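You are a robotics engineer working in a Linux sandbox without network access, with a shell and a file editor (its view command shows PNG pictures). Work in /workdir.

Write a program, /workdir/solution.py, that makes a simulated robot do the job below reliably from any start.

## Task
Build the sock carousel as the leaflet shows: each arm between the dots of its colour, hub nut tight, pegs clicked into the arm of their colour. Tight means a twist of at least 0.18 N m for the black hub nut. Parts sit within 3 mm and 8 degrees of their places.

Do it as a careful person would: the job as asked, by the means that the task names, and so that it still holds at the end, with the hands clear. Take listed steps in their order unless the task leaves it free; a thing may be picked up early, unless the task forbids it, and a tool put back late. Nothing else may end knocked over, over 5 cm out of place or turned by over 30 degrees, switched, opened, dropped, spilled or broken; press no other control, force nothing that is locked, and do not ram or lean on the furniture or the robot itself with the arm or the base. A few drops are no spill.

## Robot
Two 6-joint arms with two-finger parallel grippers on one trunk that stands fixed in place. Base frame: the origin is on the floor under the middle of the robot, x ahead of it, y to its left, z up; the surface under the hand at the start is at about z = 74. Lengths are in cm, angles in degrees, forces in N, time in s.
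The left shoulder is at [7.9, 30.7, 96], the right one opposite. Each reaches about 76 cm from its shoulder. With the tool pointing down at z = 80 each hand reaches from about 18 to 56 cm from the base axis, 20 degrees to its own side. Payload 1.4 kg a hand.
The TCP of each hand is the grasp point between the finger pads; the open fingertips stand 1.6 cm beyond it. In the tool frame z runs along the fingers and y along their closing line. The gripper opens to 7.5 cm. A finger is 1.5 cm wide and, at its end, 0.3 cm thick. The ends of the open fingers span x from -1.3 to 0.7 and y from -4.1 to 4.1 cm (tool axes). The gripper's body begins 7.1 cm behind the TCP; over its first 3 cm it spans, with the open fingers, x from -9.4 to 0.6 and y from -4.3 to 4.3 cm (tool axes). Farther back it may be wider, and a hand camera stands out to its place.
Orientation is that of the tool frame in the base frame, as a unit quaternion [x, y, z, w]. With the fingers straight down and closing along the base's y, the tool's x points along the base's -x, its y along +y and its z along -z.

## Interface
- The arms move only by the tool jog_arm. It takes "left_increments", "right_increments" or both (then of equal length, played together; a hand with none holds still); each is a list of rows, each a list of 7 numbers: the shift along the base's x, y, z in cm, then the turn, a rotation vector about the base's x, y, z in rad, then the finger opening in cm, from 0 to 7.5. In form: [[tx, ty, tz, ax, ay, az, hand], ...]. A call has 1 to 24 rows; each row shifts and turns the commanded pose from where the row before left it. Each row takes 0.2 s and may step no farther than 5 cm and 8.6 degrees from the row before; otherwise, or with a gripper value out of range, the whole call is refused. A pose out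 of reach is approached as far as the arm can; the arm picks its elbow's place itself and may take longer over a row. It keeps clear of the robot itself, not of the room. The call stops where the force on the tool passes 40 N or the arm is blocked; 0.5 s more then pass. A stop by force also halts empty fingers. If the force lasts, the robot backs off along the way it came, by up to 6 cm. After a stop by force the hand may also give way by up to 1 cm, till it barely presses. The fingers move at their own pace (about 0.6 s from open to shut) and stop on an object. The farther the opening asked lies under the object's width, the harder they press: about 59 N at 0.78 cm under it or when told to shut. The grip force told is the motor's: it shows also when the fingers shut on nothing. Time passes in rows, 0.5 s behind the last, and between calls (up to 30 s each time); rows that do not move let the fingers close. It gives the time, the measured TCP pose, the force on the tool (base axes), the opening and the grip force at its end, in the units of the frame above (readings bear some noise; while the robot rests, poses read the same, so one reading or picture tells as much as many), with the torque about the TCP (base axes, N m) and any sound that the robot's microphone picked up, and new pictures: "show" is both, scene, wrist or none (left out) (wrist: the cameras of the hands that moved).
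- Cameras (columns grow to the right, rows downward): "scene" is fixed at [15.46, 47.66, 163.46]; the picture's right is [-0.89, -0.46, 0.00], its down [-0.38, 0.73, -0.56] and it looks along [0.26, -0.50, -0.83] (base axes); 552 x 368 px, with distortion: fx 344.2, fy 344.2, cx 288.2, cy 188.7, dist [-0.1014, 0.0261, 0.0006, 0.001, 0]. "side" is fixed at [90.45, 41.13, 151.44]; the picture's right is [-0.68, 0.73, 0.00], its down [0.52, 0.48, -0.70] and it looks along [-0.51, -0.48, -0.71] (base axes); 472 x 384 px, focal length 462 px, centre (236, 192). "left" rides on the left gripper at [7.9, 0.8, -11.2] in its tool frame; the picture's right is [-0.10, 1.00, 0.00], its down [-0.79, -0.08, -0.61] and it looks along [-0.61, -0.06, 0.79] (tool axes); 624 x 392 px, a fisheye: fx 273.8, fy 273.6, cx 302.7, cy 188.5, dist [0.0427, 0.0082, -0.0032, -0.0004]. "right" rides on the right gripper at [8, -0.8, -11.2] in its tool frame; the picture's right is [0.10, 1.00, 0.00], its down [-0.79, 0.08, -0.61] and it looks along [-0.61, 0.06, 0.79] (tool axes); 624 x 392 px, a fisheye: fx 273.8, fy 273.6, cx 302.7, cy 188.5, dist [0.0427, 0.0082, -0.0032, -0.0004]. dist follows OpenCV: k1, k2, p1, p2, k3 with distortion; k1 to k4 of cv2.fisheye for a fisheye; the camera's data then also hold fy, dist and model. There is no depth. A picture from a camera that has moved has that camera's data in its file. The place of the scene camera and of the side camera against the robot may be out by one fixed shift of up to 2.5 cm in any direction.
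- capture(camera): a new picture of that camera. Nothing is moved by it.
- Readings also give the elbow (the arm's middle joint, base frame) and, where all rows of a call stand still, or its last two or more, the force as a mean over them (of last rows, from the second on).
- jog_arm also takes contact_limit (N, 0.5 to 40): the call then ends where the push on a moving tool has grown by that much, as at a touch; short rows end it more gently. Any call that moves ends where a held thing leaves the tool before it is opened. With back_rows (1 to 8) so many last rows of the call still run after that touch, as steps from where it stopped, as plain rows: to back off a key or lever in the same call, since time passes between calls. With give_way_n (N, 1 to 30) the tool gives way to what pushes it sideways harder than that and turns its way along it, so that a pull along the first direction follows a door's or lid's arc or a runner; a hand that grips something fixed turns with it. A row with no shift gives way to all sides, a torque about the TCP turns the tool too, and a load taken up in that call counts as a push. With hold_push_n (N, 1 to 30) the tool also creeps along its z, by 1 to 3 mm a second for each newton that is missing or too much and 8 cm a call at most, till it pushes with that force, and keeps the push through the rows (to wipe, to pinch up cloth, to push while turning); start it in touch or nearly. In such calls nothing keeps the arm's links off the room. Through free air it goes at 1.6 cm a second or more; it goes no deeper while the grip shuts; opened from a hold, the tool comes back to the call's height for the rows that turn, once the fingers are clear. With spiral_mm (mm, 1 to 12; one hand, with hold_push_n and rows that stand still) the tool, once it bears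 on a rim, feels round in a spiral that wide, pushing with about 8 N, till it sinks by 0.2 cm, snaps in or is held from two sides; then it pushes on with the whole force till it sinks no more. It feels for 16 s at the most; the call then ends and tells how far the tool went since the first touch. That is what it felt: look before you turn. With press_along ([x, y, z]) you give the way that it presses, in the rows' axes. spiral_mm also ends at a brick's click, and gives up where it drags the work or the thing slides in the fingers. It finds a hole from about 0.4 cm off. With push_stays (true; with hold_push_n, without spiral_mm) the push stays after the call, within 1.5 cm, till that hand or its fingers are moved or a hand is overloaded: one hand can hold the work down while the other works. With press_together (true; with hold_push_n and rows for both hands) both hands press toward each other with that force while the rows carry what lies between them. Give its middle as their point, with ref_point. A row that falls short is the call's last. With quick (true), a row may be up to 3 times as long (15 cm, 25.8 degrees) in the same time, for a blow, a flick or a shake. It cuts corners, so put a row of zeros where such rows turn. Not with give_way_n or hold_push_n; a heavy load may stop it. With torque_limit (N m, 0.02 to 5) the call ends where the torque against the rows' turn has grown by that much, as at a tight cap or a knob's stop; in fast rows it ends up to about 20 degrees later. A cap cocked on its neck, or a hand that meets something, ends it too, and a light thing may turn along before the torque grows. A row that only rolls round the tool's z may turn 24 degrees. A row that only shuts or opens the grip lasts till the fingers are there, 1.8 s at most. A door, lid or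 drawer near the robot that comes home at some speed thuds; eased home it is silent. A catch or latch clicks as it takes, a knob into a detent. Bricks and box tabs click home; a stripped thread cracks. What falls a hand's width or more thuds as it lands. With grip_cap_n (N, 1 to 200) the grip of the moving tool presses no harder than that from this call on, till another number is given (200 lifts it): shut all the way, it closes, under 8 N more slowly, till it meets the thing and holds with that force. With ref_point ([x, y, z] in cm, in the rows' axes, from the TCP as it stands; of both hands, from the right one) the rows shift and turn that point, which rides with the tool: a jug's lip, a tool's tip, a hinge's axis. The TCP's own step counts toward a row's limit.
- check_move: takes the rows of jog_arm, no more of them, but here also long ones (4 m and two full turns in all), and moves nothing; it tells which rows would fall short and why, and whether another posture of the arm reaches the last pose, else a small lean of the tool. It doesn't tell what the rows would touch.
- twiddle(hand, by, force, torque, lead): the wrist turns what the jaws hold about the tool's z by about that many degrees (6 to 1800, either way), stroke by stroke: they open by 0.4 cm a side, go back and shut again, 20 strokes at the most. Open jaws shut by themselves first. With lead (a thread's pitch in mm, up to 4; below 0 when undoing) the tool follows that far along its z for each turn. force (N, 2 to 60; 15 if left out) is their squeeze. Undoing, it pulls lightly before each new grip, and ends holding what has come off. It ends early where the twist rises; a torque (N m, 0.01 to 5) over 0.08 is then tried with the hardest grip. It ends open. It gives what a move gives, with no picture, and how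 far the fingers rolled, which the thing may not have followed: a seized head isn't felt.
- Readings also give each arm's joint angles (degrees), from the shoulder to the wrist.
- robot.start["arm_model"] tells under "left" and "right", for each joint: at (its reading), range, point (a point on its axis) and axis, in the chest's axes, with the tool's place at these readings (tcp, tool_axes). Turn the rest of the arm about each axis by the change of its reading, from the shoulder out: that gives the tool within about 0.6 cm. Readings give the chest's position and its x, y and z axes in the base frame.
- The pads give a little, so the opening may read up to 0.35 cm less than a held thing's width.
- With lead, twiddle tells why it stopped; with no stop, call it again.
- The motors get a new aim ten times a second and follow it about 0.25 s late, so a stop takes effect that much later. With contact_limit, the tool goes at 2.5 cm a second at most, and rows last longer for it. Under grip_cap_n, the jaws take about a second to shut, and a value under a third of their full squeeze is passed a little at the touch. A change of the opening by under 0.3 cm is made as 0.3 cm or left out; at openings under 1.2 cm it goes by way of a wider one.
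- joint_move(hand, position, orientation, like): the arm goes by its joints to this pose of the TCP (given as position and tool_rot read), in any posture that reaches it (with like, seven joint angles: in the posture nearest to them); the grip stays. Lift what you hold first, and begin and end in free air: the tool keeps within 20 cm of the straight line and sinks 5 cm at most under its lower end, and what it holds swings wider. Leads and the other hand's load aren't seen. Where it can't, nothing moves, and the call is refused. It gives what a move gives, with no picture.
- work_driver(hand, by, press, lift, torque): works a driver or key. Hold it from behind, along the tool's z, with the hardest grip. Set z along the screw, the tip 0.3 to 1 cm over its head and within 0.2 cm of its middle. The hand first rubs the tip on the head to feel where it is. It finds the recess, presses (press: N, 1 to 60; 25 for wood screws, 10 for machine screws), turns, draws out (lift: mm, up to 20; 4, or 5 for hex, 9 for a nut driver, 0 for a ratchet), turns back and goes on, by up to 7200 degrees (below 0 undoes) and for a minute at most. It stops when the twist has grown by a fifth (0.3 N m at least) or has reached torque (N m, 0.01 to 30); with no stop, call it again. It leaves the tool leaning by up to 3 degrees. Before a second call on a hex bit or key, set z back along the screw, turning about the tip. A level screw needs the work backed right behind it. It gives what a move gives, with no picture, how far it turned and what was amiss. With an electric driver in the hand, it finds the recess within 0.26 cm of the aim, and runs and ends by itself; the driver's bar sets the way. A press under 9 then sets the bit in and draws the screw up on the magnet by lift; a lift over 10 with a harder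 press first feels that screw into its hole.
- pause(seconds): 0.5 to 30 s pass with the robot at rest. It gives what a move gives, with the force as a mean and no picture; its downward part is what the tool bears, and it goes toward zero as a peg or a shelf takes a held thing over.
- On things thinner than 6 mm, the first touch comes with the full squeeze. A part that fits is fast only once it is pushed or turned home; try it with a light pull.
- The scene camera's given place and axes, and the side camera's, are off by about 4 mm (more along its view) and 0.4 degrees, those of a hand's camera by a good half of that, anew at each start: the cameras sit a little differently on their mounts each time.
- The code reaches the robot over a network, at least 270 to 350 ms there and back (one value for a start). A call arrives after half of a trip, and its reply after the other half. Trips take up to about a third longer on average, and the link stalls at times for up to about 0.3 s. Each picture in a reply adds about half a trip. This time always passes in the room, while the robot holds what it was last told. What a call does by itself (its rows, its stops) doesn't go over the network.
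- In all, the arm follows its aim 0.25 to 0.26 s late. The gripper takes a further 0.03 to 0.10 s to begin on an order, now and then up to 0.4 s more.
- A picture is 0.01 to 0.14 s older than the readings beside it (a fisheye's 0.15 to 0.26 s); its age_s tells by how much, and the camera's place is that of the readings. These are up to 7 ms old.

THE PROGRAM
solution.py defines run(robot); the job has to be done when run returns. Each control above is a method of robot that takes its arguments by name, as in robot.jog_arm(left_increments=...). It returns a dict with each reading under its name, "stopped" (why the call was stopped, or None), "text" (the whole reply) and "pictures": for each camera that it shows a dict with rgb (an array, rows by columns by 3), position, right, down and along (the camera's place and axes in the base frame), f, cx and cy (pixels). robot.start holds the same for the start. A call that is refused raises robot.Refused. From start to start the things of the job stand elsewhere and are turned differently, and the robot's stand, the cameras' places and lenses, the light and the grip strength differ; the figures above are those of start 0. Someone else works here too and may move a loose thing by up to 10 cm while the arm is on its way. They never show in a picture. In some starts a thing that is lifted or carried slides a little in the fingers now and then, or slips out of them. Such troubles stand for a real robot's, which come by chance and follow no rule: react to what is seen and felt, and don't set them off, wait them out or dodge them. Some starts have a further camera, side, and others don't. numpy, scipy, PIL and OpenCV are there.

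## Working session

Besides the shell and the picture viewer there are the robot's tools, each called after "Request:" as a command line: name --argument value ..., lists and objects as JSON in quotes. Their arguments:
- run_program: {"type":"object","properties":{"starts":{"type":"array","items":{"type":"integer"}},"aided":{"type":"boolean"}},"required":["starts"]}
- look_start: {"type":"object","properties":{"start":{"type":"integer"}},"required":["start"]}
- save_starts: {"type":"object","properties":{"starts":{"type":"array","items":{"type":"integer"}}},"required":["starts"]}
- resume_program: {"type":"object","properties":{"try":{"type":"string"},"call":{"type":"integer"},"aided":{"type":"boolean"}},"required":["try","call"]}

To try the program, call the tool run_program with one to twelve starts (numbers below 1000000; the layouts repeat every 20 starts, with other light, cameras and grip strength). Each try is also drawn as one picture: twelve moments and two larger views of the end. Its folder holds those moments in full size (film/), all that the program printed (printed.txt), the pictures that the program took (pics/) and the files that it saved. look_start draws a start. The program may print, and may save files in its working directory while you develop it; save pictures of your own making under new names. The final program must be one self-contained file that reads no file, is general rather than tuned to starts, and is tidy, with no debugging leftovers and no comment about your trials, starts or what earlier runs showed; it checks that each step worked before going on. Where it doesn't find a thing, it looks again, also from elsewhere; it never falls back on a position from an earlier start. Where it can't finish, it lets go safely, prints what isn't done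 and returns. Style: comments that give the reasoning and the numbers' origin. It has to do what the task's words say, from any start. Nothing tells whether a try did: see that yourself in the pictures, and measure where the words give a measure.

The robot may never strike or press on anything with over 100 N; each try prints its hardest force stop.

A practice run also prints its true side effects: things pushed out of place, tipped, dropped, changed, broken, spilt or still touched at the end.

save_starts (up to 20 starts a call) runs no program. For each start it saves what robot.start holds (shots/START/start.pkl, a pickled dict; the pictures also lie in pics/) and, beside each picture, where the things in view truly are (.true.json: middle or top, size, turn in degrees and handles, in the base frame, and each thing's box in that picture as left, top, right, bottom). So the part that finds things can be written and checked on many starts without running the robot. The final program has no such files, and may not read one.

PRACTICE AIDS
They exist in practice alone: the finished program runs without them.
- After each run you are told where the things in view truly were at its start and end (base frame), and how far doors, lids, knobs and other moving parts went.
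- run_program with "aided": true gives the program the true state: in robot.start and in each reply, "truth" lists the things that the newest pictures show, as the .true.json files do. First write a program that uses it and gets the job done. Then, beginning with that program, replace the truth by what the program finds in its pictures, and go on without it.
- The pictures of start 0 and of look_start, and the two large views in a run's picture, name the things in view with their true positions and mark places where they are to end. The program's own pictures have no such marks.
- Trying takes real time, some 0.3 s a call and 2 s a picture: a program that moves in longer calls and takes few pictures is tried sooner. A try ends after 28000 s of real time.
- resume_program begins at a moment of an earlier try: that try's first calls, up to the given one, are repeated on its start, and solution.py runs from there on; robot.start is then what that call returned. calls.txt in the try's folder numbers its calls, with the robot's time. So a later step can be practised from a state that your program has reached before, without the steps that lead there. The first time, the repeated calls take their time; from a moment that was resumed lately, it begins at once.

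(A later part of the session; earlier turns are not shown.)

```bash
cd /workdir/dev; cat src/p2.py
```

```text
# ------------------------------------------------------------------------ the kit

MAT = 74.88  # the height of the board's mat, on which everything lies
# Each colour's hue, and how far from it a hue still counts as that colour.
HUES = {"red": (0, 14), "orange": (25, 11), "yellow": (50, 12), "green": (125, 40),
        "blue": (215, 25), "purple": (275, 30), "wood": (34, 14)}
TINTS = [*HUES, "white", "dark"]
LOOKALIKES = [{"wood", "orange"}, {"wood", "yellow"}]
# Where each colour's pair of dots lies round the wheel.
BEARINGS = {"green": 90, "yellow": 30, "orange": -30, "red": -90, "purple": -150, "blue": 150}

RIM_TOP, PIN_TOP, STUD_TOP = 0.81, 1.82, 4.3  # over the mat
RIM_PIN, HUB_PIN = 13.2, 2.6  # from the wheel's middle
ARM_HEIGHT, COLLAR_TOP, HOLE, SOCKET = 1.2, 1.5, 5.3, 2.5
NUT_HEIGHT, PITCH = 2.0, 0.2
NUT_START, NUT_SEAT = 3.21, RIM_TOP + ARM_HEIGHT  # its underside, over the mat
TIGHT = 0.38  # N m: the 0.18 asked for, and room for the error of the motors' reading
PEG_FOOT = 0.5  # a latched peg's foot, over the underside of its arm
RACKS = list(itertools.product((5.0, 11.0), (-25.7, 25.7)))  # on the board
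RACK_PITCH, RACKED_FOOT = 5.2, 0.22


class Shape:
    """Edges to look for in pictures, and boxes that hide things or can be hit.

    An edge point has a place, a tangent, the normals of its two faces, a tint and a
    flag. It shows as an outline where just one of the faces looks at the camera.
    """

    def __init__(self):
        self.edges = np.zeros((0, 14))
        self.boxes, self.halves, self.screens = np.zeros((0, 4, 4)), np.zeros((0, 3)), []

    def add(self, points, tangent, first, second, tint, mark=False):
        columns = np.broadcast_arrays(points, tangent, first, second)
        labels = np.tile([TINTS.index(tint), mark], (len(points), 1))
        self.edges = np.vstack([self.edges, np.hstack([*columns, labels])])

    def line(self, start, end, first, second, tint, step, mark=False):
        length = np.linalg.norm(end - start)
        count = max(round(length / step), 1)
        tangent = (end - start) / length
        along = 0.1 + (np.arange(count) + 0.5) / count * (length - 0.2)  # not at corners
        self.add(start + np.outer(along, tangent), tangent, first, second, tint, mark)

    def circle(self, middle, radius, count, tint, face=UP, facing=1, mark=False):
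        """The edge of a level disc, or of a hole (facing -1); a mark always shows."""
        out = spokes((np.arange(count) + 0.5) * 360 / count)
        self.add(middle + radius * out, np.cross(UP, out), face, facing * out, tint, mark)

    def prism(self, corners, rise, tint, step):
        """A convex polygon, counterclockwise about rise, swept along rise."""
        corners, rise = np.array(corners, float), np.array(rise, float)
        axis = rise / np.linalg.norm(rise)
        following = np.roll(corners, -1, 0)
        sides = np.cross(following - corners, axis)
        sides /= np.linalg.norm(sides, axis=1)[:, None]
        for i, (start, end) in enumerate(zip(corners, following)):
            self.line(start, end, -axis, sides[i], tint, step)
            self.line(start + rise, end + rise, axis, sides[i], tint, step)
            self.line(start, start + rise, sides[i - 1], sides[i], tint, step)

    def box(self, foot, length, width, height, screen=False):
        """A box that stands on the frame foot. A screen hides its own shape's edges too."""
        self.screens.append(screen)
        self.boxes = np.concatenate([self.boxes, [foot @ at(z=height / 2)]])
        self.halves = np.vstack([self.halves, np.array([length, width, height]) / 2])


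def rectangle(length, width):
    return np.array([[1, 1, 0], [-1, 1, 0], [-1, -1, 0], [1, -1, 0]]) * [length / 2, width / 2, 0]


def board_shape():
    shape = Shape()
    corners = rectangle(29.25, 77.3)
    for start, end, out in zip(corners, np.roll(corners, -1, 0), spokes([90, 180, 270, 0])):
        shape.line(start, end, UP, out, "dark", 1.5, mark=True)
    shape.box(at(z=-5), 200, 200, 5)
    return shape


def rack_shape():
    shape = Shape()
    shape.prism(rectangle(2.38, 13.55), 1.2 * UP, "wood", 1.0)
    shape.box(at(), 2.4, 13.6, 1.2)
    return shape


def wheel_shape():
    shape = Shape()
    shape.circle(RIM_TOP * UP, 14.18, 144, "white")
    shape.circle(RIM_TOP * UP, 12.41, 120, "white", facing=-1)
    shape.circle(0.76 * UP, 3.58, 36, "white")
    for bearing, side in itertools.product((60, 180, 300), (90, -90)):
        along, out = spokes([bearing, bearing + side])
        start = 0.58 * out + 0.47 * UP
        shape.line(start + 4.2 * along, start + 11.5 * along, UP, out, "white", 0.7)
    for colour, bearing in BEARINGS.items():
        for side in (1.62, -1.62):
            dot = carry(turn(2, bearing), [RIM_PIN, side, RIM_TOP])
            shape.circle(dot, 0.58, 8, colour, mark=True)
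        for radius in (HUB_PIN, RIM_PIN):
            shape.box(turn(2, bearing) @ at(radius), 0.5, 0.5, PIN_TOP)
    for bearing in range(0, 360, 30):
        shape.box(turn(2, bearing) @ at(13.3), 1.8, 7.2, RIM_TOP)
    shape.box(at(), 6.4, 6.4, RIM_TOP)
    shape.box(at(), 1.0, 1.0, STUD_TOP)
    return shape


def arm_shape(colour, open_holes=True):
    """Its origin is the middle of its underside. Its pin holes are dark till pins fill them."""
    shape = Shape()
    shape.prism(rectangle(12.2, 1.38), ARM_HEIGHT * UP, colour, 0.4)
    x, z = shape.edges[:, 0], shape.edges[:, 2]
    by_collar = (np.abs(np.abs(x) - SOCKET) < 1.1) & (z > 1)  # collars break the outline
    shape.edges = shape.edges[~by_collar]
    shape.box(at(), 12.2, 1.4, ARM_HEIGHT)
    for end in (1, -1):
        shape.box(at(end * SOCKET), 1.2, 1.2, COLLAR_TOP)
        if open_holes:
            shape.circle([end * HOLE, 0, ARM_HEIGHT], 0.36, 10, "dark", mark=True)
    return shape


def peg_shape(colour):
    """Its origin is the tip of its foot; its flat faces look along y. From its narrow
    side, its top and the round tip are all that tells how it sits in the fingers."""
    def outline(half, width, step):
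        corners = [(-x, -width / 2, z) for x, z in half] + [(x, -width / 2, z) for x, z in half[::-1]]
        piece = Shape()
        piece.prism(corners, (0, width, 0), colour, step)
        return piece.edges

    legs = [(0.98, 1.6), (0.6, 6.4), (0.3, 7.2)]
    tip = [(0.05, 0.0), (0.13, 0.035), (0.2, 0.09), (0.24, 0.15)]
    faces, spine = outline(legs, 1.14, 0.3), outline(tip + legs, 0.4, 0.1)
    shape = Shape()
    shape.edges = np.vstack([faces[(faces[:, 4] == 0) & (faces[:, 2] > 1.65)], spine[spine[:, 4] != 0]])
    shape.box(at(z=4.4), 1.3, 1.1, 2.8)
    shape.box(at(z=1.65), 1.8, 1.1, 2.75)
    shape.box(at(z=0.9), 1.1, 1.1, 0.75)
    shape.box(at(), 0.5, 0.5, 0.9)
    return shape


def nut_shape():
    """A knob on a flange. Its origin is the middle of its underside. Glare can make its
    faces as light as the mat, so the bore gets a good share of the points."""
    shape = Shape()
    shape.circle(NUT_HEIGHT * UP, 0.61, 24, "dark", mark=True)
    shape.circle(NUT_HEIGHT * UP, 1.66, 20, "dark")
    shape.circle(0.4 * UP, 2.8, 28, "dark")
    shape.circle(0 * UP, 2.8, 28, "dark", face=-UP)
    for yaw in (0, 45):
        shape.box(at(yaw=yaw), 4.4, 4.4, 0.4)
        shape.box(at(yaw=yaw), 2.9, 2.9, NUT_HEIGHT, screen=True)
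    return shape


def fingers_shape(opening):
    """The outline of the fingers as the hand's camera sees it, in the tool frame: the back
    edge and the end of each one's inner face, and the front edge of its outer face."""
    shape = Shape()
    inner = [(-3.9, 0, -3.3), (-0.65, 0, 1.5), (0.82, 0, 1.5)]
    outer = [(0.82, 0.12, 1.5), (0.82, 0.66, -1.46), (0.82, 1.75, -4.09)]
    for side, (corners, facing) in itertools.product((1, -1), ((inner, -1), (outer, 1))):
        corners = (np.array(corners) + [0, opening / 2, 0]) * [1, side, 1]
        out = spokes(90 * side * facing)
        for start, end in zip(corners, corners[1:]):
            shape.line(start, end, out, out, "dark", 0.2, mark=True)
    shape.box(at(), 0, 0, 0)
    return shape


def slack(shift=(0, 0, 0), tilt=(0, 0, 0), pivot=(0, 0, 0)):
    """How far a body is likely to lie from its anchor: shifts, and turns about a pivot."""
    spread = np.diag([*shift, *tilt]).astype(float)
    spread[:3, 3:] = np.radians(np.cross(pivot, spread[3:, 3:])).T
    return spread


FIXED = slack()
LOOSE = slack((0.3, 0.3, 0), (0, 0, 2))  # may have been brushed since it was last seen
ROUGH = slack((0.7, 0.7, 0), (0, 0, 6))  # just found by a search on a coarse grid
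PROPPED = slack((0.4, 0.4, 0.3), (2, 3, 3))  # lies on something other than the mat
RACKED = slack((0.03, 0.03, 0), (0.4, 0.4, 1))  # a peg standing untouched in its rack
UPRIGHT = slack((0.04, 0.04, 0), (1.5, 1.5, 4))  # a peg that was set into a hole
PINNED = slack((0.07, 0.07, 0), (0, 0, 0.7))  # an arm has a millimetre's play on its pins
WANDER = slack((1, 1, 1), (2, 2, 2))  # a hand, from where it is believed to be
THREADED = slack((0.04, 0.04, 0.15))  # the nut on the stud


class Body:
    """A thing in the scene. It lies near an anchor that is fixed to its parent."""

    def __init__(self, kind, tint, shape):
        self.kind, self.tint, self.shape = kind, tint, shape
        self.put(at(), FIXED)

    def __str__(self):
        return f"{self.tint} {self.kind}" if self.tint in BEARINGS else self.kind

    def put(self, anchor, spread, parent=None):
        self.anchor, self.spread, self.parent = anchor, spread, parent
        self.offset = np.zeros(6)  # from the anchor, in units of the spread

    def local(self):
        return self.anchor @ screw(self.spread @ self.offset)

    def frame(self):
        return self.parent.frame() @ self.local() if self.parent else self.local()

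    def lineage(self):
        return [self] + (self.parent.lineage() if self.parent else [])


class Boxes:
    """The boxes of some bodies, as they lie now."""

    def __init__(self, bodies):
        frames = np.concatenate([body.frame() @ body.shape.boxes for body in bodies])
        self.middles, self.axes = frames[:, :3, 3], frames[:, :3, :3]
        self.halves = np.vstack([body.shape.halves for body in bodies])
        self.screens = np.concatenate([body.shape.screens for body in bodies])
        self.owners = np.repeat(range(len(bodies)), [len(body.shape.boxes) for body in bodies])

    def distance(self, points):
        """From each point to the nearest box."""
        inside = (points[None] - self.middles[:, None]) @ self.axes
        beyond = np.maximum(np.abs(inside) - self.halves[:, None], 0)
        return np.sqrt((beyond ** 2).sum(-1).min(0))

    def hits(self, eye, rays, margin):
        """How far along each unit ray it enters each box; infinite where it misses."""
        start = (eye - self.middles)[:, None] @ self.axes
        slope = rays @ self.axes + 1e-9
        width = (self.halves[:, None] + margin) / np.abs(slope)
        enter, leave = (-start / slope - width).max(-1), (-start / slope + width).min(-1)
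        return np.where((enter < leave) & (enter > 0), enter, np.inf).T
```

```bash
cd /workdir/dev; cat src/p3.py src/p4.py
```

```text
# ------------------------------------------------------------------------- vision

# Convex pieces of a shut finger and of the gripper's body, in the tool frame.
FINGER_END = [(0.75, 0, 1.75), (0.75, 0.3, 1.75), (-1, 0, 1.75), (-1, 0.3, 1.75),
              (0.7, 0.8, -1), (-4.6, 0, -4.1)]
FINGER_ROOT = [(0.75, 0, 1.75), (0.7, 0.8, -1), (0.7, 2.5, -4.8), (0.9, 2.5, -6.6),
               (0.9, 0, -6.6), (-4.6, 0, -4.1), (-4.6, 2.5, -4.8), (-6, 0, -6.6), (-6, 2.5, -6.6)]
PALM = list(itertools.product((0.7, -9), (-5, -2.5, 0, 2.5, 5), (-6.1, -13)))
PADS = np.array([0.0, 0.0, 1.0])  # the middle of the finger pads
SHADED = 6.3  # from this height up, a held peg is black in the gripper's shadow
EDGE_ERROR = 0.6  # px; generous, since neighbouring edge points err alike


def sample(image, pixels):
    pixels = pixels.astype(np.float32)
    return cv2.remap(image, pixels[..., 0], pixels[..., 1], cv2.INTER_LINEAR,
                     borderMode=cv2.BORDER_REPLICATE)


class Outline:
    """The edge points of some bodies that a view should show."""

    def __init__(self, view, bodies, scene):
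        eye = view.frame()[:3, 3]
        self.owner = np.repeat(range(len(bodies)), [len(body.shape.edges) for body in bodies])
        edges = np.vstack([body.shape.edges for body in bodies])
        self.local, self.tint = edges[:, :3], edges[:, 12].astype(int)
        frames = np.array([body.frame() for body in bodies])[self.owner]
        turned = edges[:, :12].reshape(-1, 4, 3) @ frames[:, :3, :3].transpose(0, 2, 1)
        self.points, tangent = turned[:, 0] + frames[:, :3, 3], turned[:, 1]
        first, second = turned[:, 2], turned[:, 3]
        self.pixels = view.project(self.points)
        across = (view.project(self.points + 0.01 * tangent) - self.pixels)[:, ::-1] * [1, -1]
        out = np.where(edges[:, 13:] > 0, second, first + second)
        out = view.project(self.points + 0.01 * out) - self.pixels
        self.normals = across / np.linalg.norm(across, axis=1)[:, None]
        self.normals *= np.sign((out * across).sum(1))[:, None]

        sight = eye - self.points
        outline = (first * sight).sum(1) * (second * sight).sum(1) < 0
        near = np.linalg.norm(sight, axis=1) < 48  # farther off, a part is under 8 px wide
        mark = edges[:, 13] > 0
        # A held arm's far hole and a held peg's top show in the narrow gap between the fingers.
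        held = np.array([body is view.hand.held for body in bodies])[self.owner]
        self.tint[held & (self.local[:, 2] > SHADED)] = TINTS.index("dark")
        margin = np.where(held & (mark | (np.abs(self.normals[:, 1]) > 0.9)), 1, 5)
        self.keep((outline | mark) & near & view.shows(self.pixels, margin))
        self.keep(self.unhidden(eye, bodies, scene))

    def keep(self, chosen):
        for name in ("owner", "local", "tint", "points", "pixels", "normals"):
            setattr(self, name, getattr(self, name)[chosen])

    def unhidden(self, eye, bodies, scene):
        """Which points have nothing before them, and nothing of their tint behind."""
        boxes = Boxes(scene)
        depth = np.linalg.norm(self.points - eye, axis=1)[:, None]
        hits = boxes.hits(eye, (self.points - eye) / depth, 0.15)
        other = np.array([[a is not b for b in scene] for a in bodies])
        alike = np.array([[b.tint == tint or {b.tint, tint} in LOOKALIKES for b in scene]
                          for tint in TINTS])
        before = (hits < depth - 0.45) & (boxes.middles[:, 2] > MAT)
        behind = np.isfinite(hits) & alike[self.tint][:, boxes.owners]
        foreign = other[self.owner][:, boxes.owners]
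        return ~((before | behind) & foreign | (hits < depth - 1.5) & boxes.screens).any(1)


class View:
    """A picture by a hand's camera. The hand's frame is one of the things fitted."""

    def __init__(self, picture, hand, masked=True):
        self.hand = hand
        self.focal = np.array([picture["f"], picture["fy"]])
        self.centre = np.array([picture["cx"], picture["cy"]])
        self.distortion = picture["dist"]
        rgb = np.asarray(picture["rgb"], np.float32) / 255
        self.size = np.array(rgb.shape[1::-1])
        self.light = rgb ** 2.2  # blur mixes light, not pixel values
        self.free = self.free_pixels(masked)
        self.maps = self.tint_maps(rgb)
        self.expected, self.confirmed = {}, {}

    def frame(self):
        return self.hand.frame() @ self.hand.mount

    def project(self, points):
        x, y, z = np.moveaxis(carry(inverse(self.frame()), points), -1, 0)
        radius = np.hypot(x, y) + 1e-9
        angle = np.arctan2(radius, z)
        bent = angle * np.polyval([*self.distortion[::-1], 1], np.minimum(angle, 1.5) ** 2)
        return np.stack([x, y], -1) * (bent / radius)[..., None] * self.focal + self.centre

    def free_pixels(self, masked):
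        """How far each pixel is from the gripper and from the lens's dark corners."""
        free = np.zeros(self.size[::-1], np.uint8)
        cv2.circle(free, self.centre.round().astype(int), 290, 1, -1)
        free[[0, -1]] = 0
        pieces = [PALM] + [(np.array(piece) + [0, self.hand.width / 2, 0]) * [1, side, 1]
                           for piece in (FINGER_END, FINGER_ROOT) for side in (1, -1)]
        for piece in pieces if masked else []:
            pixels = self.project(carry(self.hand.frame(), piece)).round().astype(np.int32)
            cv2.fillConvexPoly(free, cv2.convexHull(pixels), 0)
        return cv2.distanceTransform(free, cv2.DIST_L2, 5)

    def shows(self, pixels, margin=5):
        spot = np.clip(pixels.round(), 0, self.size - 1).astype(int)
        return self.free[spot[..., 1], spot[..., 0]] > margin

    def tint_maps(self, rgb):
        """For each tint, a map that steps down by about 1 where a thing of that tint ends."""
        # Mat, table and wheel are grey and fill most of the view, which gives the cast.
        usable = rgb[(self.free > 5) & (rgb.max(-1) < 0.96)][::7] + 0.01
        rgb = rgb / np.median(usable / usable.mean(1, keepdims=True), 0)
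        hue, saturation, _ = cv2.split(cv2.cvtColor(rgb, cv2.COLOR_RGB2HSV))
        vivid = np.clip((saturation - 0.1) / 0.25, 0, 1)  # glare leaves tops as pale as 0.25
        maps = [vivid * np.clip(1.5 - np.abs(wrapped(hue - middle)) / width, 0, 1)
                for middle, width in HUES.values()]
        return np.array(maps + [np.log(rgb.min(-1) + 0.04), -1.5 * np.log(rgb.mean(-1) + 0.04)])

    def tinted(self, tints, pixels, maps=None):
        """Each row of pixels, looked up in the map of its tint."""
        maps = self.maps if maps is None else maps
        pixels = np.clip(pixels, 0, self.size - 1)
        pixels[..., 1] += np.asarray(tints)[:, None] * self.size[1]
        return sample(maps.reshape(-1, self.size[0]), pixels)

    def find_edges(self, outline, reaches):
        """How far out along its normal each point's edge lies, and whether there is one."""
        def along(offsets):
            return outline.pixels[:, None] + offsets[..., None] * outline.normals[:, None]

        offsets = np.arange(-reaches.max() - 2, reaches.max() + 2.1, 0.5)
        profile = self.tinted(outline.tint, along(offsets))
        steps = (profile[:, :-8] + profile[:, 1:-7] - profile[:, 7:-1] - profile[:, 8:]) / 2
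        offsets = offsets[4:-4]
        far = np.abs(offsets) / reaches[:, None]
        steps = np.where(far <= 1, np.minimum(steps, 0.6) + 0.2 * steps, 0)
        best = np.argmax(steps * (1 - 0.3 * far ** 2), 1)
        found, offset = steps[np.arange(len(best)), best] > 0.33, offsets[best]
        # The share of the inner colour across the blur places the edge within a pixel.
        window = np.linspace(-2.5, 2.5, 11)
        for _ in range(2):
            profile = sample(self.light, along(offset[:, None] + window))
            profile = profile - profile[:, -1:]
            share = (profile * profile[:, :1]).sum(-1)
            share /= share[:, :1] + 1e-9
            offset = offset + np.clip(share.sum(1) / 2 - 2.75, -1.5, 1.5)
        return offset, found

    def best_move(self, bodies, scene, moves, weights):
        """That one of the moves (frames) which best takes the bodies onto their edges."""
        outline = Outline(self, bodies, scene)
        outline.keep(slice(None, None, 1 + len(outline.points) // 150))
        if not len(outline.points):
            return at()
        moved = outline.points @ moves[:, :3, :3].transpose(0, 2, 1) + moves[:, None, :3, 3]
        pixels = self.project(moved.transpose(1, 0, 2))
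        blurred = np.array([cv2.GaussianBlur(layer, None, 2) for layer in self.maps])
        inner, outer = (self.tinted(outline.tint, pixels + side * outline.normals[:, None], blurred)
                        for side in (-3, 3))
        # A point that goes out of sight counts for half as much as one that finds its edge.
        score = np.where(self.shows(pixels, 1), np.clip(inner - outer, 0, 0.7), 0.3).sum(0)
        return moves[np.argmax(score * weights)]

    def align(self, bodies, scene):
        """Shift the hand sideways to where the outlines best meet the picture."""
        shifts = np.array(list(itertools.product(np.arange(-2.4, 2.5, 0.3), repeat=2)))
        move = self.best_move(bodies, scene, np.array([at(*shift) for shift in shifts]),
                              1 - 0.02 * (shifts ** 2).sum(1))
        self.hand.put(inverse(move) @ self.hand.frame(), self.hand.spread)

    def fit(self, bodies, scene, reaches=(10, 6, 3, 2), steady=()):
        """Move the hand and the bodies, each within its slack, onto the picture's edges.
        These are sought within each of the reaches in turn; those of steady just nearby."""
        for reach in reaches:
            outline = Outline(self, bodies, scene)
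            for i, body in enumerate(bodies):
                self.expected[body], self.confirmed[body] = (outline.owner == i).sum(), 0
            if not len(outline.points):
                return
            limits = np.array([min(reach, 3) if body in steady else reach for body in bodies])
            offset, found = self.find_edges(outline, limits[outline.owner])
            outline.pixels = outline.pixels + offset[:, None] * outline.normals
            outline.keep(found)
            for _ in range(3):
                misses = self.improve(outline, bodies, reach / 5)
            for owner in outline.owner[np.abs(misses) < 1]:
                self.confirmed[bodies[owner]] += 1

    def improve(self, outline, bodies, softness):
        """One Gauss-Newton step; edges that miss by over softness count little."""
        movable = list(dict.fromkeys(link for body in [self.hand, *bodies]
                                     for link in body.lineage() if link.spread.any()))
        frames = np.array([body.frame() for body in bodies])[outline.owner]
        points = (frames[:, :3, :3] @ outline.local[..., None])[..., 0] + frames[:, :3, 3]
        probes = self.project(points[:, None] + 0.01 * np.eye(4)[:, 1:])
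        probes = ((probes - outline.pixels[:, None]) * outline.normals[:, None]).sum(-1)
        misses, slope = probes[:, 0], (probes[:, 1:] - probes[:, :1]) / 0.01
        columns = []
        for link in movable:
            frame = link.frame()
            moment = np.radians(np.cross(points - frame[:3, 3], slope))
            effect = np.hstack([slope @ frame[:3, :3], moment @ frame[:3, :3]]) @ link.spread
            # The camera rides on the hand, so the hand's move shifts all but what it holds.
            rides = np.array([link in body.lineage() for body in bodies], float)
            columns.append(effect * (rides[outline.owner, None] - (link is self.hand)))
        matrix = np.hstack(columns)
        weighted = matrix.T / (1 + (misses / softness) ** 2) / max(EDGE_ERROR, softness) ** 2
        offsets = np.concatenate([link.offset for link in movable])
        offsets -= np.linalg.solve(weighted @ matrix + np.eye(len(offsets)),
                                   weighted @ misses + offsets)
        for link, offset in zip(movable, offsets.reshape(-1, 6)):
            link.offset = offset
        return misses

    def count(self, *bodies):
        """How many edge points of these bodies the last fit looked for."""
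        return sum(self.expected.get(body, 0) for body in bodies)

    def support(self, *bodies):
        """The share of them that it found."""
        return sum(self.confirmed.get(body, 0) for body in bodies) / max(self.count(*bodies), 1)

    def merit(self, body):
        """The edge points of a body that were found, less those that were missed."""
        return 2 * self.confirmed[body] - self.expected[body]

    def search(self, probes, height, yaws, cell, area, hidden=None):
        """Slide a pattern over a level plane; gives its best frame and score.

        probes lists (tint, points, weight): the score sums weight times the mean of the
        tint's map at the points. area is a frame with half a length and width about it.
        """
        middle, half_x, half_y = area
        radius = math.ceil(max(np.linalg.norm(p, axis=1).max() for _, p, _ in probes) / cell)
        xs, ys = (np.arange(-half - radius * cell, half + radius * cell, cell)
                  for half in (half_x, half_y))
        grid = np.stack(np.meshgrid(xs, ys, height, indexing="ij"), -1)[:, :, 0]
        pixels = self.project(carry(middle, grid))
        seen = self.shows(pixels)
        if hidden is not None:
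            seen &= sample(hidden, pixels) == 0
        layers = {}
        for tint in {tint for tint, _, _ in probes}:
            layer = sample(self.maps[TINTS.index(tint)], pixels)
            layers[tint] = np.where(seen, layer, np.median(layer))
        best = at(), -np.inf
        for yaw in yaws:
            score = 0
            for tint, points, weight in probes:
                kernel = np.zeros((2 * radius + 1,) * 2, np.float32)
                cells = (carry(turn(2, yaw), points) / cell).round().astype(int) + radius
                np.add.at(kernel, (cells[:, 0], cells[:, 1]), weight / len(points))
                score = score + cv2.filter2D(layers[tint], -1, kernel)
            score = score[radius:-radius, radius:-radius]
            i, j = np.unravel_index(np.argmax(score), score.shape)
            if score[i, j] > best[1]:
                best = middle @ at(xs[i + radius], ys[j + radius], 0, yaw), score[i, j]
        return best


def ring(radius):
    return radius * spokes(np.arange(0, 360, 5))


def border(length, width):
    corners = rectangle(length, width)
    return np.vstack([np.linspace(a, b, math.ceil(np.linalg.norm(b - a) / 0.3), endpoint=False)
                      for a, b in zip(corners, np.roll(corners, -1, 0))])


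class Kit:
    """The model of the board, the wheel and the parts, and the searches that fill it."""

    def __init__(self):
        self.wheel = Body("wheel", "white", wheel_shape())
        self.board = Body("board", "mat", board_shape())
        self.racks = [Body("rack", "wood", rack_shape()) for _ in RACKS]
        for rack, (x, y) in zip(self.racks, RACKS):
            rack.put(at(x, y), slack((0.05, 0.05, 0), (0, 0, 0.3)), self.board)
        self.arms = {colour: Body("arm", colour, arm_shape(colour)) for colour in BEARINGS}
        self.pegs = [Body("peg", colour, peg_shape(colour)) for colour in 2 * list(BEARINGS)]
        self.nut = Body("nut", "dark", nut_shape())
        self.known = []  # the bodies whose places are known

    def learn(self, *bodies):
        self.known += [body for body in bodies if body not in self.known]

    def forget(self, body):
        self.known = [other for other in self.known if other is not body]

    def on_board(self, margin=8.0):
        """The area to search for a part: the board and the table just round it."""
        return self.board.frame(), 14.6 + margin, 38.7 + margin

    def keep_fit(self, view):
        """What lies loose and was seen well is next expected where it lies now."""
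        for body in self.known:
            if body.parent is None and body.spread.any():
                if view.support(body) > 0.3 and view.confirmed[body] > len(body.shape.edges) / 12:
                    body.put(body.local(), body.spread)
                body.offset = np.zeros(6)

    def find_base(self, view):
        """Find the wheel and the board afresh, and the hand with them. The board as first
        seen fixes the frame for both hands."""
        hand, wheel, board = view.hand, self.wheel, self.board
        before = [body.frame() for body in (hand, wheel, board)]
        found = self.find_wheel(view) and self.find_board(view)
        if found and board in self.known:
            shift = before[2] @ inverse(board.frame())
            before = [shift @ body.frame() for body in (hand, wheel, board)]
        elif found:
            before = [body.frame() for body in (hand, wheel, board)]
            self.learn(wheel, board, *self.racks)
        for body, frame, spread in zip((hand, wheel, board), before, (WANDER, LOOSE, FIXED)):
            body.put(frame, spread)
        return found

    def find_wheel(self, view):
        wheel, hand = self.wheel, view.hand
        rim = [("white", ring(13.3), 1), ("white", ring(11.2), -0.5), ("white", ring(15.4), -0.5)]
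        dots = [(colour, carry(turn(2, bearing), np.vstack([ring(0.5) + [RIM_PIN, side, 0]
                                                            for side in (1.62, -1.62)])), 1)
                for colour, bearing in BEARINGS.items()]
        scene = [wheel] + [body for body in self.known if body.lineage()[-1] in (wheel, hand)]
        # The hand's true tilt is up to 6 degrees off its reading, which warps the rim.
        believed, guesses = hand.frame(), []
        for twist in itertools.product([0], [0], (-2, 0, 2), (-4, 0, 4), (-4, 0, 4), [0]):
            hand.put(nudged(believed, twist), FIXED)
            guesses.append((*view.search(rim, RIM_TOP, [0], 0.5, (at(45, 0, MAT), 20, 28)),
                            hand.frame()))
        for found, _, guess in sorted(guesses, key=lambda entry: -entry[1])[:4]:
            hand.put(guess, FIXED)
            found, _ = view.search(dots, RIM_TOP, range(0, 360, 4), 0.4, (found, 1.3, 1.3))
            wheel.put(found, FIXED)
            hand.put(guess, slack((2, 2, 2), (5, 5, 5)))
            view.fit([wheel], scene, (16, 12, 8, 5, 3, 2))
            if view.count(wheel) > 80 and view.support(wheel) > 0.65:
                return True
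        return False

    def find_board(self, view):
        """The mat is dark on a light table. Its racks are on the side away from the robot."""
        mat = [("dark", border(27.6, 75.6), 1), ("dark", border(31.2, 79.2), -1)]
        middle = at(*self.wheel.frame()[:3, 3])
        found, _ = view.search(mat, 0, range(-90, 90, 3), 0.6, (middle, 11, 11))
        self.board.put(found, ROUGH)
        bodies = [self.wheel, self.board, *self.racks]
        view.fit(bodies, bodies + [body for body in self.known if body.parent])
        return view.support(self.board) > 0.5

    def read_racks(self, view, side):
        """Each side's two racks hold one peg of each colour; match colours to holes."""
        pegs = self.pegs[:6] if side < 0 else self.pegs[6:]
        holes = [(rack, at(0, y, RACKED_FOOT)) for rack in self.racks
                 if rack.anchor[1, 3] * side > 0 for y in (-RACK_PITCH, 0, RACK_PITCH)]
        axis = np.outer(np.linspace(2.5, 6.8, 12), UP)
        shares = []
        for rack, hole in holes:
            pixels = view.project(carry(rack.frame() @ hole, axis))
            shares.append([(sample(view.maps[TINTS.index(peg.tint)], pixels[None])
                            * view.shows(pixels)).mean() for peg in pegs])
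        for i, j in zip(*linear_sum_assignment(shares, maximize=True)):
            if shares[i][j] > 0.6 and pegs[j] not in self.known:
                pegs[j].put(holes[i][1], RACKED, holes[i][0])
                self.learn(pegs[j])

    def covered(self, view, tints):
        """The pixels that show known parts of these tints."""
        mask = np.zeros(view.size[::-1], np.uint8)
        signs = np.array(list(itertools.product((1, -1), repeat=3)))
        for body in self.known:
            if body.tint in tints:
                for box, half in zip(body.frame() @ body.shape.boxes, body.shape.halves):
                    pixels = view.project(carry(box, signs * (half + 0.3)))
                    cv2.fillConvexPoly(mask, cv2.convexHull(pixels.round().astype(np.int32)), 1)
        return mask

    def try_place(self, view, part, frame):
        """Take a place that a search gave only if the part's outline fits there."""
        others = Boxes([body for body in self.known if body is not self.board])
        propped = others.distance(carry(frame, part.shape.edges[:, :3])).min() == 0
        part.put(at(z=RIM_TOP * propped) @ frame, PROPPED if propped else ROUGH)
        view.fit([part], self.known + [part], (6, 4, 3, 2))
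        part.put(part.frame(), PROPPED if propped else LOOSE)
        self.learn(part)
        self.refit(view, part)
        if view.count(part) < 12 or view.support(part) < (0.4 if part is self.nut else 0.5):
            self.forget(part)
        return part in self.known

    def refit(self, view, part):
        """Look for a better fit than the nearest one. An arm's long edges fit anywhere along
        its length, and a held part can slide down, or swing between the pads."""
        shares = np.linspace(-1, 1, 91)
        if part.kind == "arm":
            self.try_moves(view, part, [at(*7 * share * part.frame()[:3, 0]) for share in shares])
        if part.parent is view.hand:
            # Each end of a peg gives four points. One end can show a slide; a swing takes both.
            pads = view.hand.frame() @ at(*PADS)
            self.try_moves(view, part, [at(z=-1.5 * abs(share)) for share in shares], gain=3)
            self.try_moves(view, part, [pads @ turn(1, 22 * share) @ inverse(pads)
                                        for share in shares], gain=6)
            part.put(part.local(), part.spread, part.parent)

    def try_moves(self, view, part, moves, gain=-np.inf):
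        """Make the best of a range of moves, but only if clearly more of the part's outline
        fits there, with at least this gain in edge points. The middle move is no move."""
        anchor, offset, frame = part.anchor, part.offset, part.frame()
        merit, confirmed = view.merit(part), view.confirmed[part]
        weights = 1 - 0.2 * np.abs(np.linspace(-1, 1, len(moves)))
        move = view.best_move([part], self.known, np.array(moves), weights)
        part.put(part.local() @ inverse(frame) @ move @ frame, part.spread, part.parent)
        view.fit([part], self.known, (3, 2))
        if (view.merit(part) < max(merit, 0) + 0.1 * view.count(part) + 2
                or view.confirmed[part] < confirmed + gain):
            part.anchor, part.offset = anchor, offset
            view.fit([part], self.known, (2,))

    def find_arm(self, view, arm):
        bar = [(arm.tint, border(11.4, 0.6), 1), (arm.tint, border(13.8, 3.4), -1)]
        hidden = self.covered(view, (arm.tint, "wood"))
        found, score = view.search(bar, 0.8, range(0, 180, 5), 0.3, self.on_board(), hidden)
        return score > 0.45 and self.try_place(view, arm, found)

    def find_parts(self, view):
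        """Search a fitted view for all parts whose places are not known."""
        for side in (1, -1):
            self.read_racks(view, side)
        for arm in self.arms.values():
            if arm not in self.known:
                self.find_arm(view, arm)
        if self.nut not in self.known:
            self.find_nut(view)

    def find_nut(self, view):
        """Its body hardly stands out from the mat, but its bore is the blackest spot."""
        bore = [("dark", ring(0.25), 1), ("dark", ring(1.1), -0.6), ("dark", ring(3.8), -0.4)]
        bore += [(tint, ring(0.9), -6) for tint in BEARINGS]  # not a hole in a coloured part
        found, score = view.search(bore, NUT_HEIGHT, [0], 0.15, self.on_board(4))
        return score > 1.05 and self.try_place(view, self.nut, found)
```

```bash
cd /workdir/dev; cat src/p5.py src/p6.py
```

```text
# ------------------------------------------------------------------------- motion

# How far each joint trails its aim, going up and going down, from friction (measured).
LAG_UP = np.array([0.45, 1.35, 1.0, 1.9, 0.85, 0.65])
LAG_DOWN = np.array([0.45, 1.6, 1.1, 1.05, 0.85, 0.65])
STIFFNESS = np.array([80, 80, 80, 10, 10, 10])  # N m per radian (measured)
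RUN_UP = 2.5  # the length of a settling stroke


def gripper_balls(opening):
    """Balls (x, y, z, radius) that fill the gripper, its camera and its wrist."""
    balls = []
    # Slices of a finger: z, thickness, and x at its back; its front is at x = 0.8.
    for z, thick, back in ((1.4, 0.3, -0.8), (0.2, 0.45, -1.6), (-1.3, 0.7, -2.6),
                           (-2.8, 1.25, -3.6), (-4.6, 2.0, -4.7)):
        for x in np.linspace(0.8 - thick / 2, back + thick / 2, 3):
            balls += [(x, side * (opening + thick) / 2, z, thick / 2) for side in (1, -1)]
    balls += itertools.product((-0.5, -3, -6, -8.3), (-3.8, -1.3, 1.3, 3.8), (-7.3, -10), [1.2])
    balls += [(8.8, y, -12.4, 2.0) for y in (-0.8, 0.8)]  # the hands mirror each other
    balls += [(x, 0, -12.6, 1.2) for x in (2, 4, 6)] + [(-4.4, 0, z, 4.0) for z in (-14, -19)]
    return np.array(balls)


def body_balls(body):
    """Balls along the longest side of a part's boxes, in the part's own frame."""
    balls = []
    for box, half in zip(body.shape.boxes, body.shape.halves):
        radius, longest = np.sort(half)[1], np.argmax(half)
        span = half[longest] - radius
        for along in np.linspace(-span, span, 1 + math.ceil(span / 0.7)):
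            balls.append((*carry(box, along * np.eye(3)[longest]), min(radius, 1.5)))
    return np.array(balls)


class Hand(Body):
    """One arm. As a body, it is the tool's true frame as far as that is known."""

    def __init__(self, robot, name):
        super().__init__(name + " hand", "dark", Shape())
        self.robot, self.name = robot, name
        self.side = 1 if name == "left" else -1
        self.root = at(*(np.round(robot.start["chest position"]) + [6, 30 * self.side, 0]))
        # The true frame is that of the read joints plus six angle errors, then shifted.
        self.errors = np.zeros(9)
        self.doubt = np.diag([2.0] + [3.0] * 5 + [1.5] * 3) ** 2
        self.snapped = self.jolted = False
        self.read(robot.start)
        self.aim, self.opening = self.reading, min(self.width, 7.5)
        self.joints_seen, self.lag = self.joints, np.zeros(6)
        self.held, self.parked = None, False
        self.find_mount(robot.start["pictures"][name])

    def find_mount(self, picture):
        """The camera sits some millimetres off its stated place on the hand. Where the
        fingers show in its picture tells by how much."""
        camera = at(*picture["position"])
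        axes = np.transpose([picture["right"], picture["down"], picture["along"]])
        camera[:3, :3] = Rotation.from_matrix(axes).as_matrix()
        self.mount = inverse(self.reading) @ camera
        fingers = Body("fingers", "dark", fingers_shape(self.width))
        fingers.put(at(), slack((0.3, 0.3, 0.3)), self)
        view = View(picture, self, masked=False)
        view.fit([fingers], [fingers], (20, 14, 10, 6, 3, 2))
        if view.support(fingers) > 0.5:
            self.mount = inverse(fingers.local()) @ self.mount

    def read(self, reply):
        self.reply = reply
        self.snapped |= "heard: snap" in reply.get("text", "")
        self.reading = at(*reply[self.name + "_position"])
        self.reading[:3, :3] = Rotation.from_quat(reply[self.name + "_tool_rot"]).as_matrix()
        self.joints = joints_for(inverse(self.root) @ self.reading)
        self.width = reply[self.name + "_grip_width"]
        self.put(self.frame_at(self.joints), FIXED)

    def frame_at(self, joints):
        return at(*self.errors[6:]) @ self.root @ tool_at(joints + self.errors[:6])

    def solve(self, frame):
        """The joint readings that put the tool at a true frame; None if there are none."""
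        joints = joints_for(inverse(at(*self.errors[6:]) @ self.root) @ frame)
        if joints is None:
            return None
        joints = joints - self.errors[:6]
        return joints if (LOWEST < joints).all() and (joints < HIGHEST).all() else None

    def reach(self, frame):
        joints = self.solve(frame)
        if joints is None:
            raise Trouble(f"the {self} cannot reach its aim")
        return joints

    def calibrate(self):
        """Explain the frame that a picture gave by the errors (a Kalman filter step).
        The errors change with posture, by about a degree across the board."""
        seen, before = self.frame(), self.errors
        moved = min(np.abs(self.joints - self.joints_seen).max(), 80)
        self.doubt += np.diag([0.15 + 0.012 * moved] * 6 + [0.03 + 0.003 * moved] * 3) ** 2
        for _ in range(4):
            effect = np.hstack([jacobian(self.joints + self.errors[:6]), np.eye(6, 3)])
            gain = self.doubt @ effect.T @ inverse(effect @ self.doubt @ effect.T + 1e-4 * np.eye(6))
            miss = gap(self.frame_at(self.joints), seen)
            self.errors = before + gain @ (miss + effect @ (self.errors - before))
        self.doubt = (np.eye(9) - gain @ effect) @ self.doubt
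        self.joints_seen = self.joints
        self.put(self.frame_at(self.joints), FIXED)

    def picture(self):
        self.put(self.frame_at(self.joints), WANDER)
        return View(self.robot.capture(camera=self.name)["pictures"][self.name], self)

    def aimed_joints(self):
        return joints_for(inverse(self.root) @ self.aim)

    def send(self, path):
        """Aim at these joint angles, one row each."""
        rows = []
        for joints in path:
            goal = self.root @ tool_at(joints)
            step = gap(self.aim, goal)
            count = max(1, math.ceil(np.linalg.norm(step[:3]) / 4.8),
                        math.ceil(np.linalg.norm(step[3:]) / 8.4))  # a row's limits
            shift = np.round(step[:3] / count, 2)  # the robot rounds likewise
            row = [*shift, *np.radians(step[3:] / count), self.opening]
            rows += count * [[float(number) for number in row]]
            goal[:3, 3] = self.aim[:3, 3] + count * shift
            self.aim = goal
        for first in range(0, len(rows), 24):
            self.command(self.robot.jog_arm, **{self.name + "_increments": rows[first:first + 24]})

    def command(self, control, **arguments):
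        try:
            self.read(control(**arguments))
            stop = self.reply["stopped"]
        except self.robot.Refused as refusal:
            stop = str(refusal)
        if stop:
            self.aim, self.lag, self.jolted = self.reading, np.zeros(6), True
            raise Trouble(f"the {self} was stopped: {stop}")

    def follow(self, path, force=0):
        """Move through these joint angles, each aim leading by the friction's lag."""
        aims, last = [], self.joints
        for joints in path:
            step, last = joints - last, joints
            self.lag = np.where(step > 0.1, LAG_UP, np.where(step < -0.1, -LAG_DOWN, self.lag))
            aims.append(joints + self.lag + self.push_offset(force, joints))
        self.send(aims + 2 * aims[-1:])  # it takes that long to come to rest

    def relax(self):
        """Aim at where the arm is, so that it neither pushes nor springs when it lets go."""
        self.lag = np.zeros(6)
        self.send([self.joints])

    def set_opening(self, opening):
        self.opening = opening
        self.send([self.aimed_joints()] * 2)

    def let_go(self, opening):
        self.relax()
        self.set_opening(opening)
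        self.held = None

    def rise(self, height):
        path = self.climb(self.frame(), self.frame()[2, 3] + height)
        if path is None:
            raise Trouble(f"the {self} cannot rise")
        self.follow(path[1:])

    def reset_aim(self):
        """Make the robot's aim the one that is kept here. Only for a hand in free air."""
        orientation = Rotation.from_matrix(self.aim[:3, :3]).as_quat()
        self.command(self.robot.joint_move, hand=self.name, position=self.aim[:3, 3].tolist(),
                     orientation=orientation.tolist(), like=self.reply[self.name + "_joint angles"])
        self.jolted = False

    def balls(self):
        balls = gripper_balls(self.width)
        if self.held:
            part = body_balls(self.held)
            part[:, :3] = carry(self.held.local(), part[:, :3])
            balls = np.vstack([balls, part])
        return balls

    def raised(self, frame, height):
        """The joints for a frame lifted to a height. The reach shrinks with height, so
        the tool leans outward as far as it must."""
        lifted = at(z=height - frame[2, 3]) @ frame
        out = lifted[:3, 3] - self.root[:3, 3]
        axis = np.cross(out, UP) / np.linalg.norm(out[:2])
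        for lean in range(0, 41, 2):
            joints = self.solve(nudged(lifted, np.r_[0, 0, 0, lean * axis]))
            if joints is not None and (joints[2] > 38 or height <= frame[2, 3]):
                return joints
        return None

    def climb(self, frame, height):
        """The path straight up from a frame to a height; None if it is out of reach."""
        count = max(math.ceil((height - frame[2, 3]) / 1.5), 0)
        path = [self.raised(frame, z) for z in np.linspace(frame[2, 3], height, count + 1)]
        return None if any(joints is None for joints in path) else path

    def sweep(self, start, end, pace=3.5):
        """A path on which all joints turn evenly; pace is in cm a row."""
        step = gap(self.frame_at(start), self.frame_at(end))
        length = max(np.linalg.norm(step[:3]), np.linalg.norm(step[3:]) / 2)
        count = math.ceil(length / pace) + 2
        share = np.linspace(0, 1, count + 1)[1:]
        share -= 0.6 * np.sin(2 * np.pi * share) / (2 * np.pi)  # a gentle start and end
        return list(start + np.outer(share, end - start))

    def stroke(self, goal, way, bias):
        """Come down on a frame so that friction holds each joint back by a known amount:
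        all first back off against their way, then creep along it."""
        line = [self.reach(at(z=z) @ goal) for z in np.linspace(RUN_UP, 0, 9)]
        lag = np.where(way > 0, LAG_UP, -LAG_DOWN)
        back = line[0] - lag - way + bias
        self.lag = lag + bias
        self.send([(self.aimed_joints() + back) / 2, back, back, line[0] + bias]
                  + [joints + self.lag for joints in line + line[-1:]])
        return line[-1] - self.joints

    def descent(self, depth):
        """The aims that go on straight down from the present aim."""
        frame, aimed = self.frame(), self.aimed_joints()
        depths = np.linspace(0, depth, 2 + int(abs(depth) / 0.3))[1:]
        return [aimed + self.reach(at(z=-down) @ frame) - self.joints for down in depths]

    def wiggle(self):
        """Aims that rock the tool about the vertical while it circles by some millimetres.
        Friction swallows about half of both."""
        aimed, steer = self.aimed_joints(), inverse(jacobian(self.joints + self.errors[:6]))
        phases = np.linspace(0, 2 * np.pi, 17)[1:-1]
        return [aimed + steer @ [0.45 * np.sin(phase), 0.45 * np.sin(2 * phase), 0,
                                 0, 0, 2.5 * np.sin(3 * phase)] for phase in phases] + [aimed]

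    def push_offset(self, force, joints):
        """By how much the aim must lie beyond the joints for a plain downward force."""
        levers = np.degrees(jacobian(joints + self.errors[:6])[2]) / 100
        return np.degrees(-force * levers / STIFFNESS)


# ------------------------------------------------------------------------ the job

class Kind:
    """How a kind of part is handled. Heights are over the part's own origin."""

    def __init__(self, tips, top, opening, widths, spots, marks, gripped, in_hand):
        self.tips = tips  # how low the fingertips go
        self.hover = top - tips + 0.6  # from the grasp up to where the fingers are clear
        self.opening, self.widths = opening, widths  # to come with; read when it is held
        self.spots = spots  # where along its x it can be gripped
        self.marks = np.array(marks, float)  # the points that have to meet their places
        # Its slack as the fingers shut, and from one picture to the next while it is held.
        self.gripped, self.in_hand = gripped, in_hand

    def grasp(self, yaw, lean, spot=0):
        """The tool's frame. The pads' middle lies 0.7 from their end."""
        low = 0.7 * math.cos(math.radians(lean)) + 0.75 * abs(math.sin(math.radians(lean)))
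        return at(spot, 0, self.tips + low) @ pointing(yaw, lean) @ at(*-PADS)


KINDS = {
    "arm": Kind(0.3, COLLAR_TOP, 2.8, (1.0, 1.6), (0, 4.4, -4.4), [(HOLE, 0, 0), (-HOLE, 0, 0)],
                ((0.25, 0.25, 0.02), (1, 2, 2)), ((0.1, 0.1, 0.03), (0.7, 1, 1))),
    "peg": Kind(3.9, 7.2, 3.0, (0.8, 1.4), (0,), [(0, 0, 0)],
                ((0.05, 0.1, 0.02), (1, 0.7, 0.5)), ((0.04, 0.05, 0.15), (0.7, 0.3, 0.3))),
    "nut": Kind(0.65, NUT_HEIGHT, 5.4, (2.8, 3.6), (0,), [(0, 0, 0)],
                ((0.25, 0.25, 0.02), (0, 0, 0)), ((0.1, 0.1, 0.03), (0, 0, 0))),
}

# The share of its outline that has to fit in a close view. An arm fits by 0.6 with a socket
# taken for a pin hole, and the black nut by little more where it truly is.
PROOF = {"arm": 0.72, "peg": 0.5, "nut": 0.38}

# Places to look from, 21 over the board: x, y towards the hand's side, yaw and lean.
LOOKOUTS = [(-10, 23, 0, 4), (-6, 27, 0, 25), (-14, 8, 0, 0), (-6, 5, -10, 20),
            (-14, 36, 15, 0), (-2, 38, 10, 20), (-18, 22, 0, -5), (0, 18, -20, 28)]
HOPELESS = 1000  # the cost of a part that is not found, or that no hand can take


def strain(joints):
    """A cost for postures near the joints' limits, where the arm steers worst."""
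    excess = [60 - joints[2], abs(joints[3]) - 65, abs(joints[4]) - 45, abs(joints[5]) - 85]
    return (np.maximum(excess, 0) ** 2).sum() / 25


class Builder:
    def __init__(self, robot):
        self.robot, self.kit = robot, Kit()
        self.hands = [Hand(robot, "right"), Hand(robot, "left")]
        self.fitted = []
        self.origin = None  # where the part in hand was taken from
        self.idling = []  # the twists read while the nut ran free
        self.surveyed = self.tight = False

    # -- getting about

    def clearance(self, frames, balls, ignore=()):
        """The least room between balls on the tool, at any of these frames, and the scene."""
        points = np.vstack([carry(frame, balls[:, :3]) for frame in frames])
        kit = self.kit
        bodies = [b for b in kit.known if b not in ignore and b.lineage()[-1] not in self.hands]
        room = Boxes(bodies).distance(points) if bodies else np.full(len(points), np.inf)
        if kit.board in kit.known:
            # The leaflet stands 4 cm or more beyond the board and leans away from it.
            x, _, z = carry(inverse(kit.board.frame()), points).T
            room = np.minimum(room, 18.0 + 0.2 * z - x)
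        return (room - np.tile(balls[:, 3], len(frames))).min()

    def route(self, hand, start, goal, balls):
        """Up, across and down, as low as is safe: a part that slips out falls least."""
        best, floor = (-np.inf, None), max(start[2, 3], goal[2, 3])
        for height in floor + np.arange(0, 16, 1.5):
            up, down = hand.climb(start, height), hand.climb(goal, height)
            if up is None or down is None:
                continue
            across = hand.sweep(up[-1], down[-1], pace=1.2)
            room = self.clearance([hand.frame_at(joints) for joints in across], balls)
            if room > best[0]:
                across = hand.sweep(up[-1], down[-1])
                best = room, up[1:] + up[-1:] + across + down[::-1]
            if room > 2.0:  # the arm may stray or sag by over a centimetre on its way
                break
        return best

    def travel(self, hand, goal):
        for other in self.hands:
            if other is not hand:
                self.park(other)
        room, path = self.route(hand, hand.frame(), goal, hand.balls())
        if room < 0.5:
            raise Trouble(f"no clear way for the {hand}")
        hand.parked = False
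        hand.follow(path)

    def park(self, hand):
        """Out of the other hand's way, and clear of the work."""
        if hand.parked:
            return
        goal = at(25, 44 * hand.side, MAT + 21) @ pointing(25 * hand.side, 0)
        room, path = self.route(hand, hand.frame(), goal, hand.balls())
        if room < 0.5:
            raise Trouble(f"no clear way for the {hand}")
        hand.follow(path)
        hand.parked = True

    # -- looking

    def look(self, hand):
        """Take a picture, and correct the hand's frame and the model by it."""
        kit, view = self.kit, hand.picture()
        standing = [body for body in kit.known if body is not hand.held]
        view.align(standing, kit.known)
        view.fit(kit.known, kit.known, steady=[b for b in kit.known if b.parent is hand])
        # The wheel may have been moved, so it has to fit as well as the rest does.
        on_wheel = [body for body in standing if kit.wheel in body.lineage()]
        groups = on_wheel, [body for body in standing if body not in on_wheel]
        if view.support(*standing) < 0.45 or any(
                view.count(*group) > 60 and view.support(*group) < 0.3 for group in groups):
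            hand.put(hand.frame_at(hand.joints), FIXED)
            raise Lost(hand)
        kit.keep_fit(view)
        hand.calibrate()
        for part in kit.known:
            loose = part.parent is None and view.count(part) > 20 and view.support(part) < 0.9
            if loose or part.parent is hand:
                kit.refit(view, part)
        return view

    def locate(self, hand):
        """Let a hand find the wheel and the board, from one place after another."""
        kit, side = self.kit, hand.side
        if not hand.held:
            hand.opening = 7.5
        for x, y, yaw, lean in ((33, 6, -10, 15), (30, 14, 0, 8), (32, -2, -25, 22),
                                (28, 2, -20, 0), (32, 20, -25, 22)):
            self.travel(hand, at(x, y * side, MAT + 24) @ pointing(yaw * side, lean))
            view = hand.picture()
            if kit.find_base(view):
                view.fit(kit.known, kit.known)
                kit.keep_fit(view)
                hand.calibrate()
                kit.find_parts(view)
                return
        raise Trouble(f"the {hand}'s camera does not find the wheel and the board")

    def scout(self, part):
        """Look over the board, first where a part last was, till it is found."""
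        kit, lookouts = self.kit, []
        for hand, (x, y, yaw, lean) in itertools.product(self.hands, LOOKOUTS):
            frame = kit.board.frame() @ at(x, y * hand.side, 21)
            frame = at(*frame[:3, 3]) @ pointing(yaw * hand.side, lean)
            if hand.solve(frame) is not None:
                lookouts.append((hand, frame))
        lookouts.sort(key=lambda entry: np.linalg.norm((entry[1] - part.frame())[:2, 3]))
        while part not in kit.known:
            if not lookouts:
                raise Trouble(f"the {part} is not to be found")
            hand, frame = lookouts.pop(0)
            hand.opening = 7.5
            self.travel(hand, frame)
            kit.find_parts(self.look(hand))

    def survey(self):
        """Find all parts. Each hand looks at its own end of the board, from two places."""
        for hand in self.hands:
            self.locate(hand)
            for x, y, yaw, lean in LOOKOUTS[:2]:
                frame = self.kit.board.frame() @ at(x, y * hand.side, 21)
                self.travel(hand, at(*frame[:3, 3]) @ pointing(yaw * hand.side, lean))
                self.kit.find_parts(self.look(hand))
        self.surveyed = True

    # -- planning

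    def grasps(self, part):
        """Ways to have a part in hand: (hand, the tool's frame on the part, cost)."""
        if part.parent in self.hands:
            yield part.parent, inverse(part.local()), 0
            return
        kind = KINDS[part.kind]
        yaws = range(0, 360, 30) if part.kind == "nut" else (0, 180)
        for hand, yaw, lean, spot in itertools.product(self.hands, yaws, range(-15, 51, 5),
                                                       kind.spots):
            grasp = kind.grasp(yaw, lean, spot)
            ends = [hand.solve(at(z=z) @ part.frame() @ grasp) for z in (0, kind.hover + RUN_UP)]
            if all(joints is not None for joints in ends):
                awkward = abs(lean - 5) + max(lean - 35, 0) + 10 * abs(spot)
                yield hand, grasp, awkward + max(map(strain, ends))

    def plan(self, part, goals):
        """The cheapest (cost, hand, grasp, goal) that takes a part to one of the goals."""
        balls = gripper_balls(KINDS[part.kind].opening)
        options = []
        for (hand, grasp, cost), goal in itertools.product(self.grasps(part), goals):
            ends = [hand.solve(at(z=z) @ goal @ grasp) for z in (0, 2 + RUN_UP)]
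            if all(joints is not None for joints in ends):
                twist = 0.05 * (abs(ends[0][4]) + abs(ends[0][5]))
                options.append((cost + max(map(strain, ends)) + twist, hand, grasp, goal))
        best = None
        for cost, hand, grasp, goal in sorted(options, key=lambda option: option[0]):
            if best and cost > best[0]:
                break
            sites = [goal] if hand.held else [part.frame(), goal]
            frames = [at(z=z) @ site @ grasp for site in sites for z in (0.8, 3)]
            room = self.clearance(frames, balls, [part])
            cost += 25 * max(1.1 - room, 0)
            if room > 0.25 and (not best or cost < best[0]):
                best = cost, hand, grasp, goal
        return best

    def cost(self, part, goals):
        plan = self.plan(part, goals) if part in self.kit.known else None
        return plan[0] if plan else HOPELESS
```

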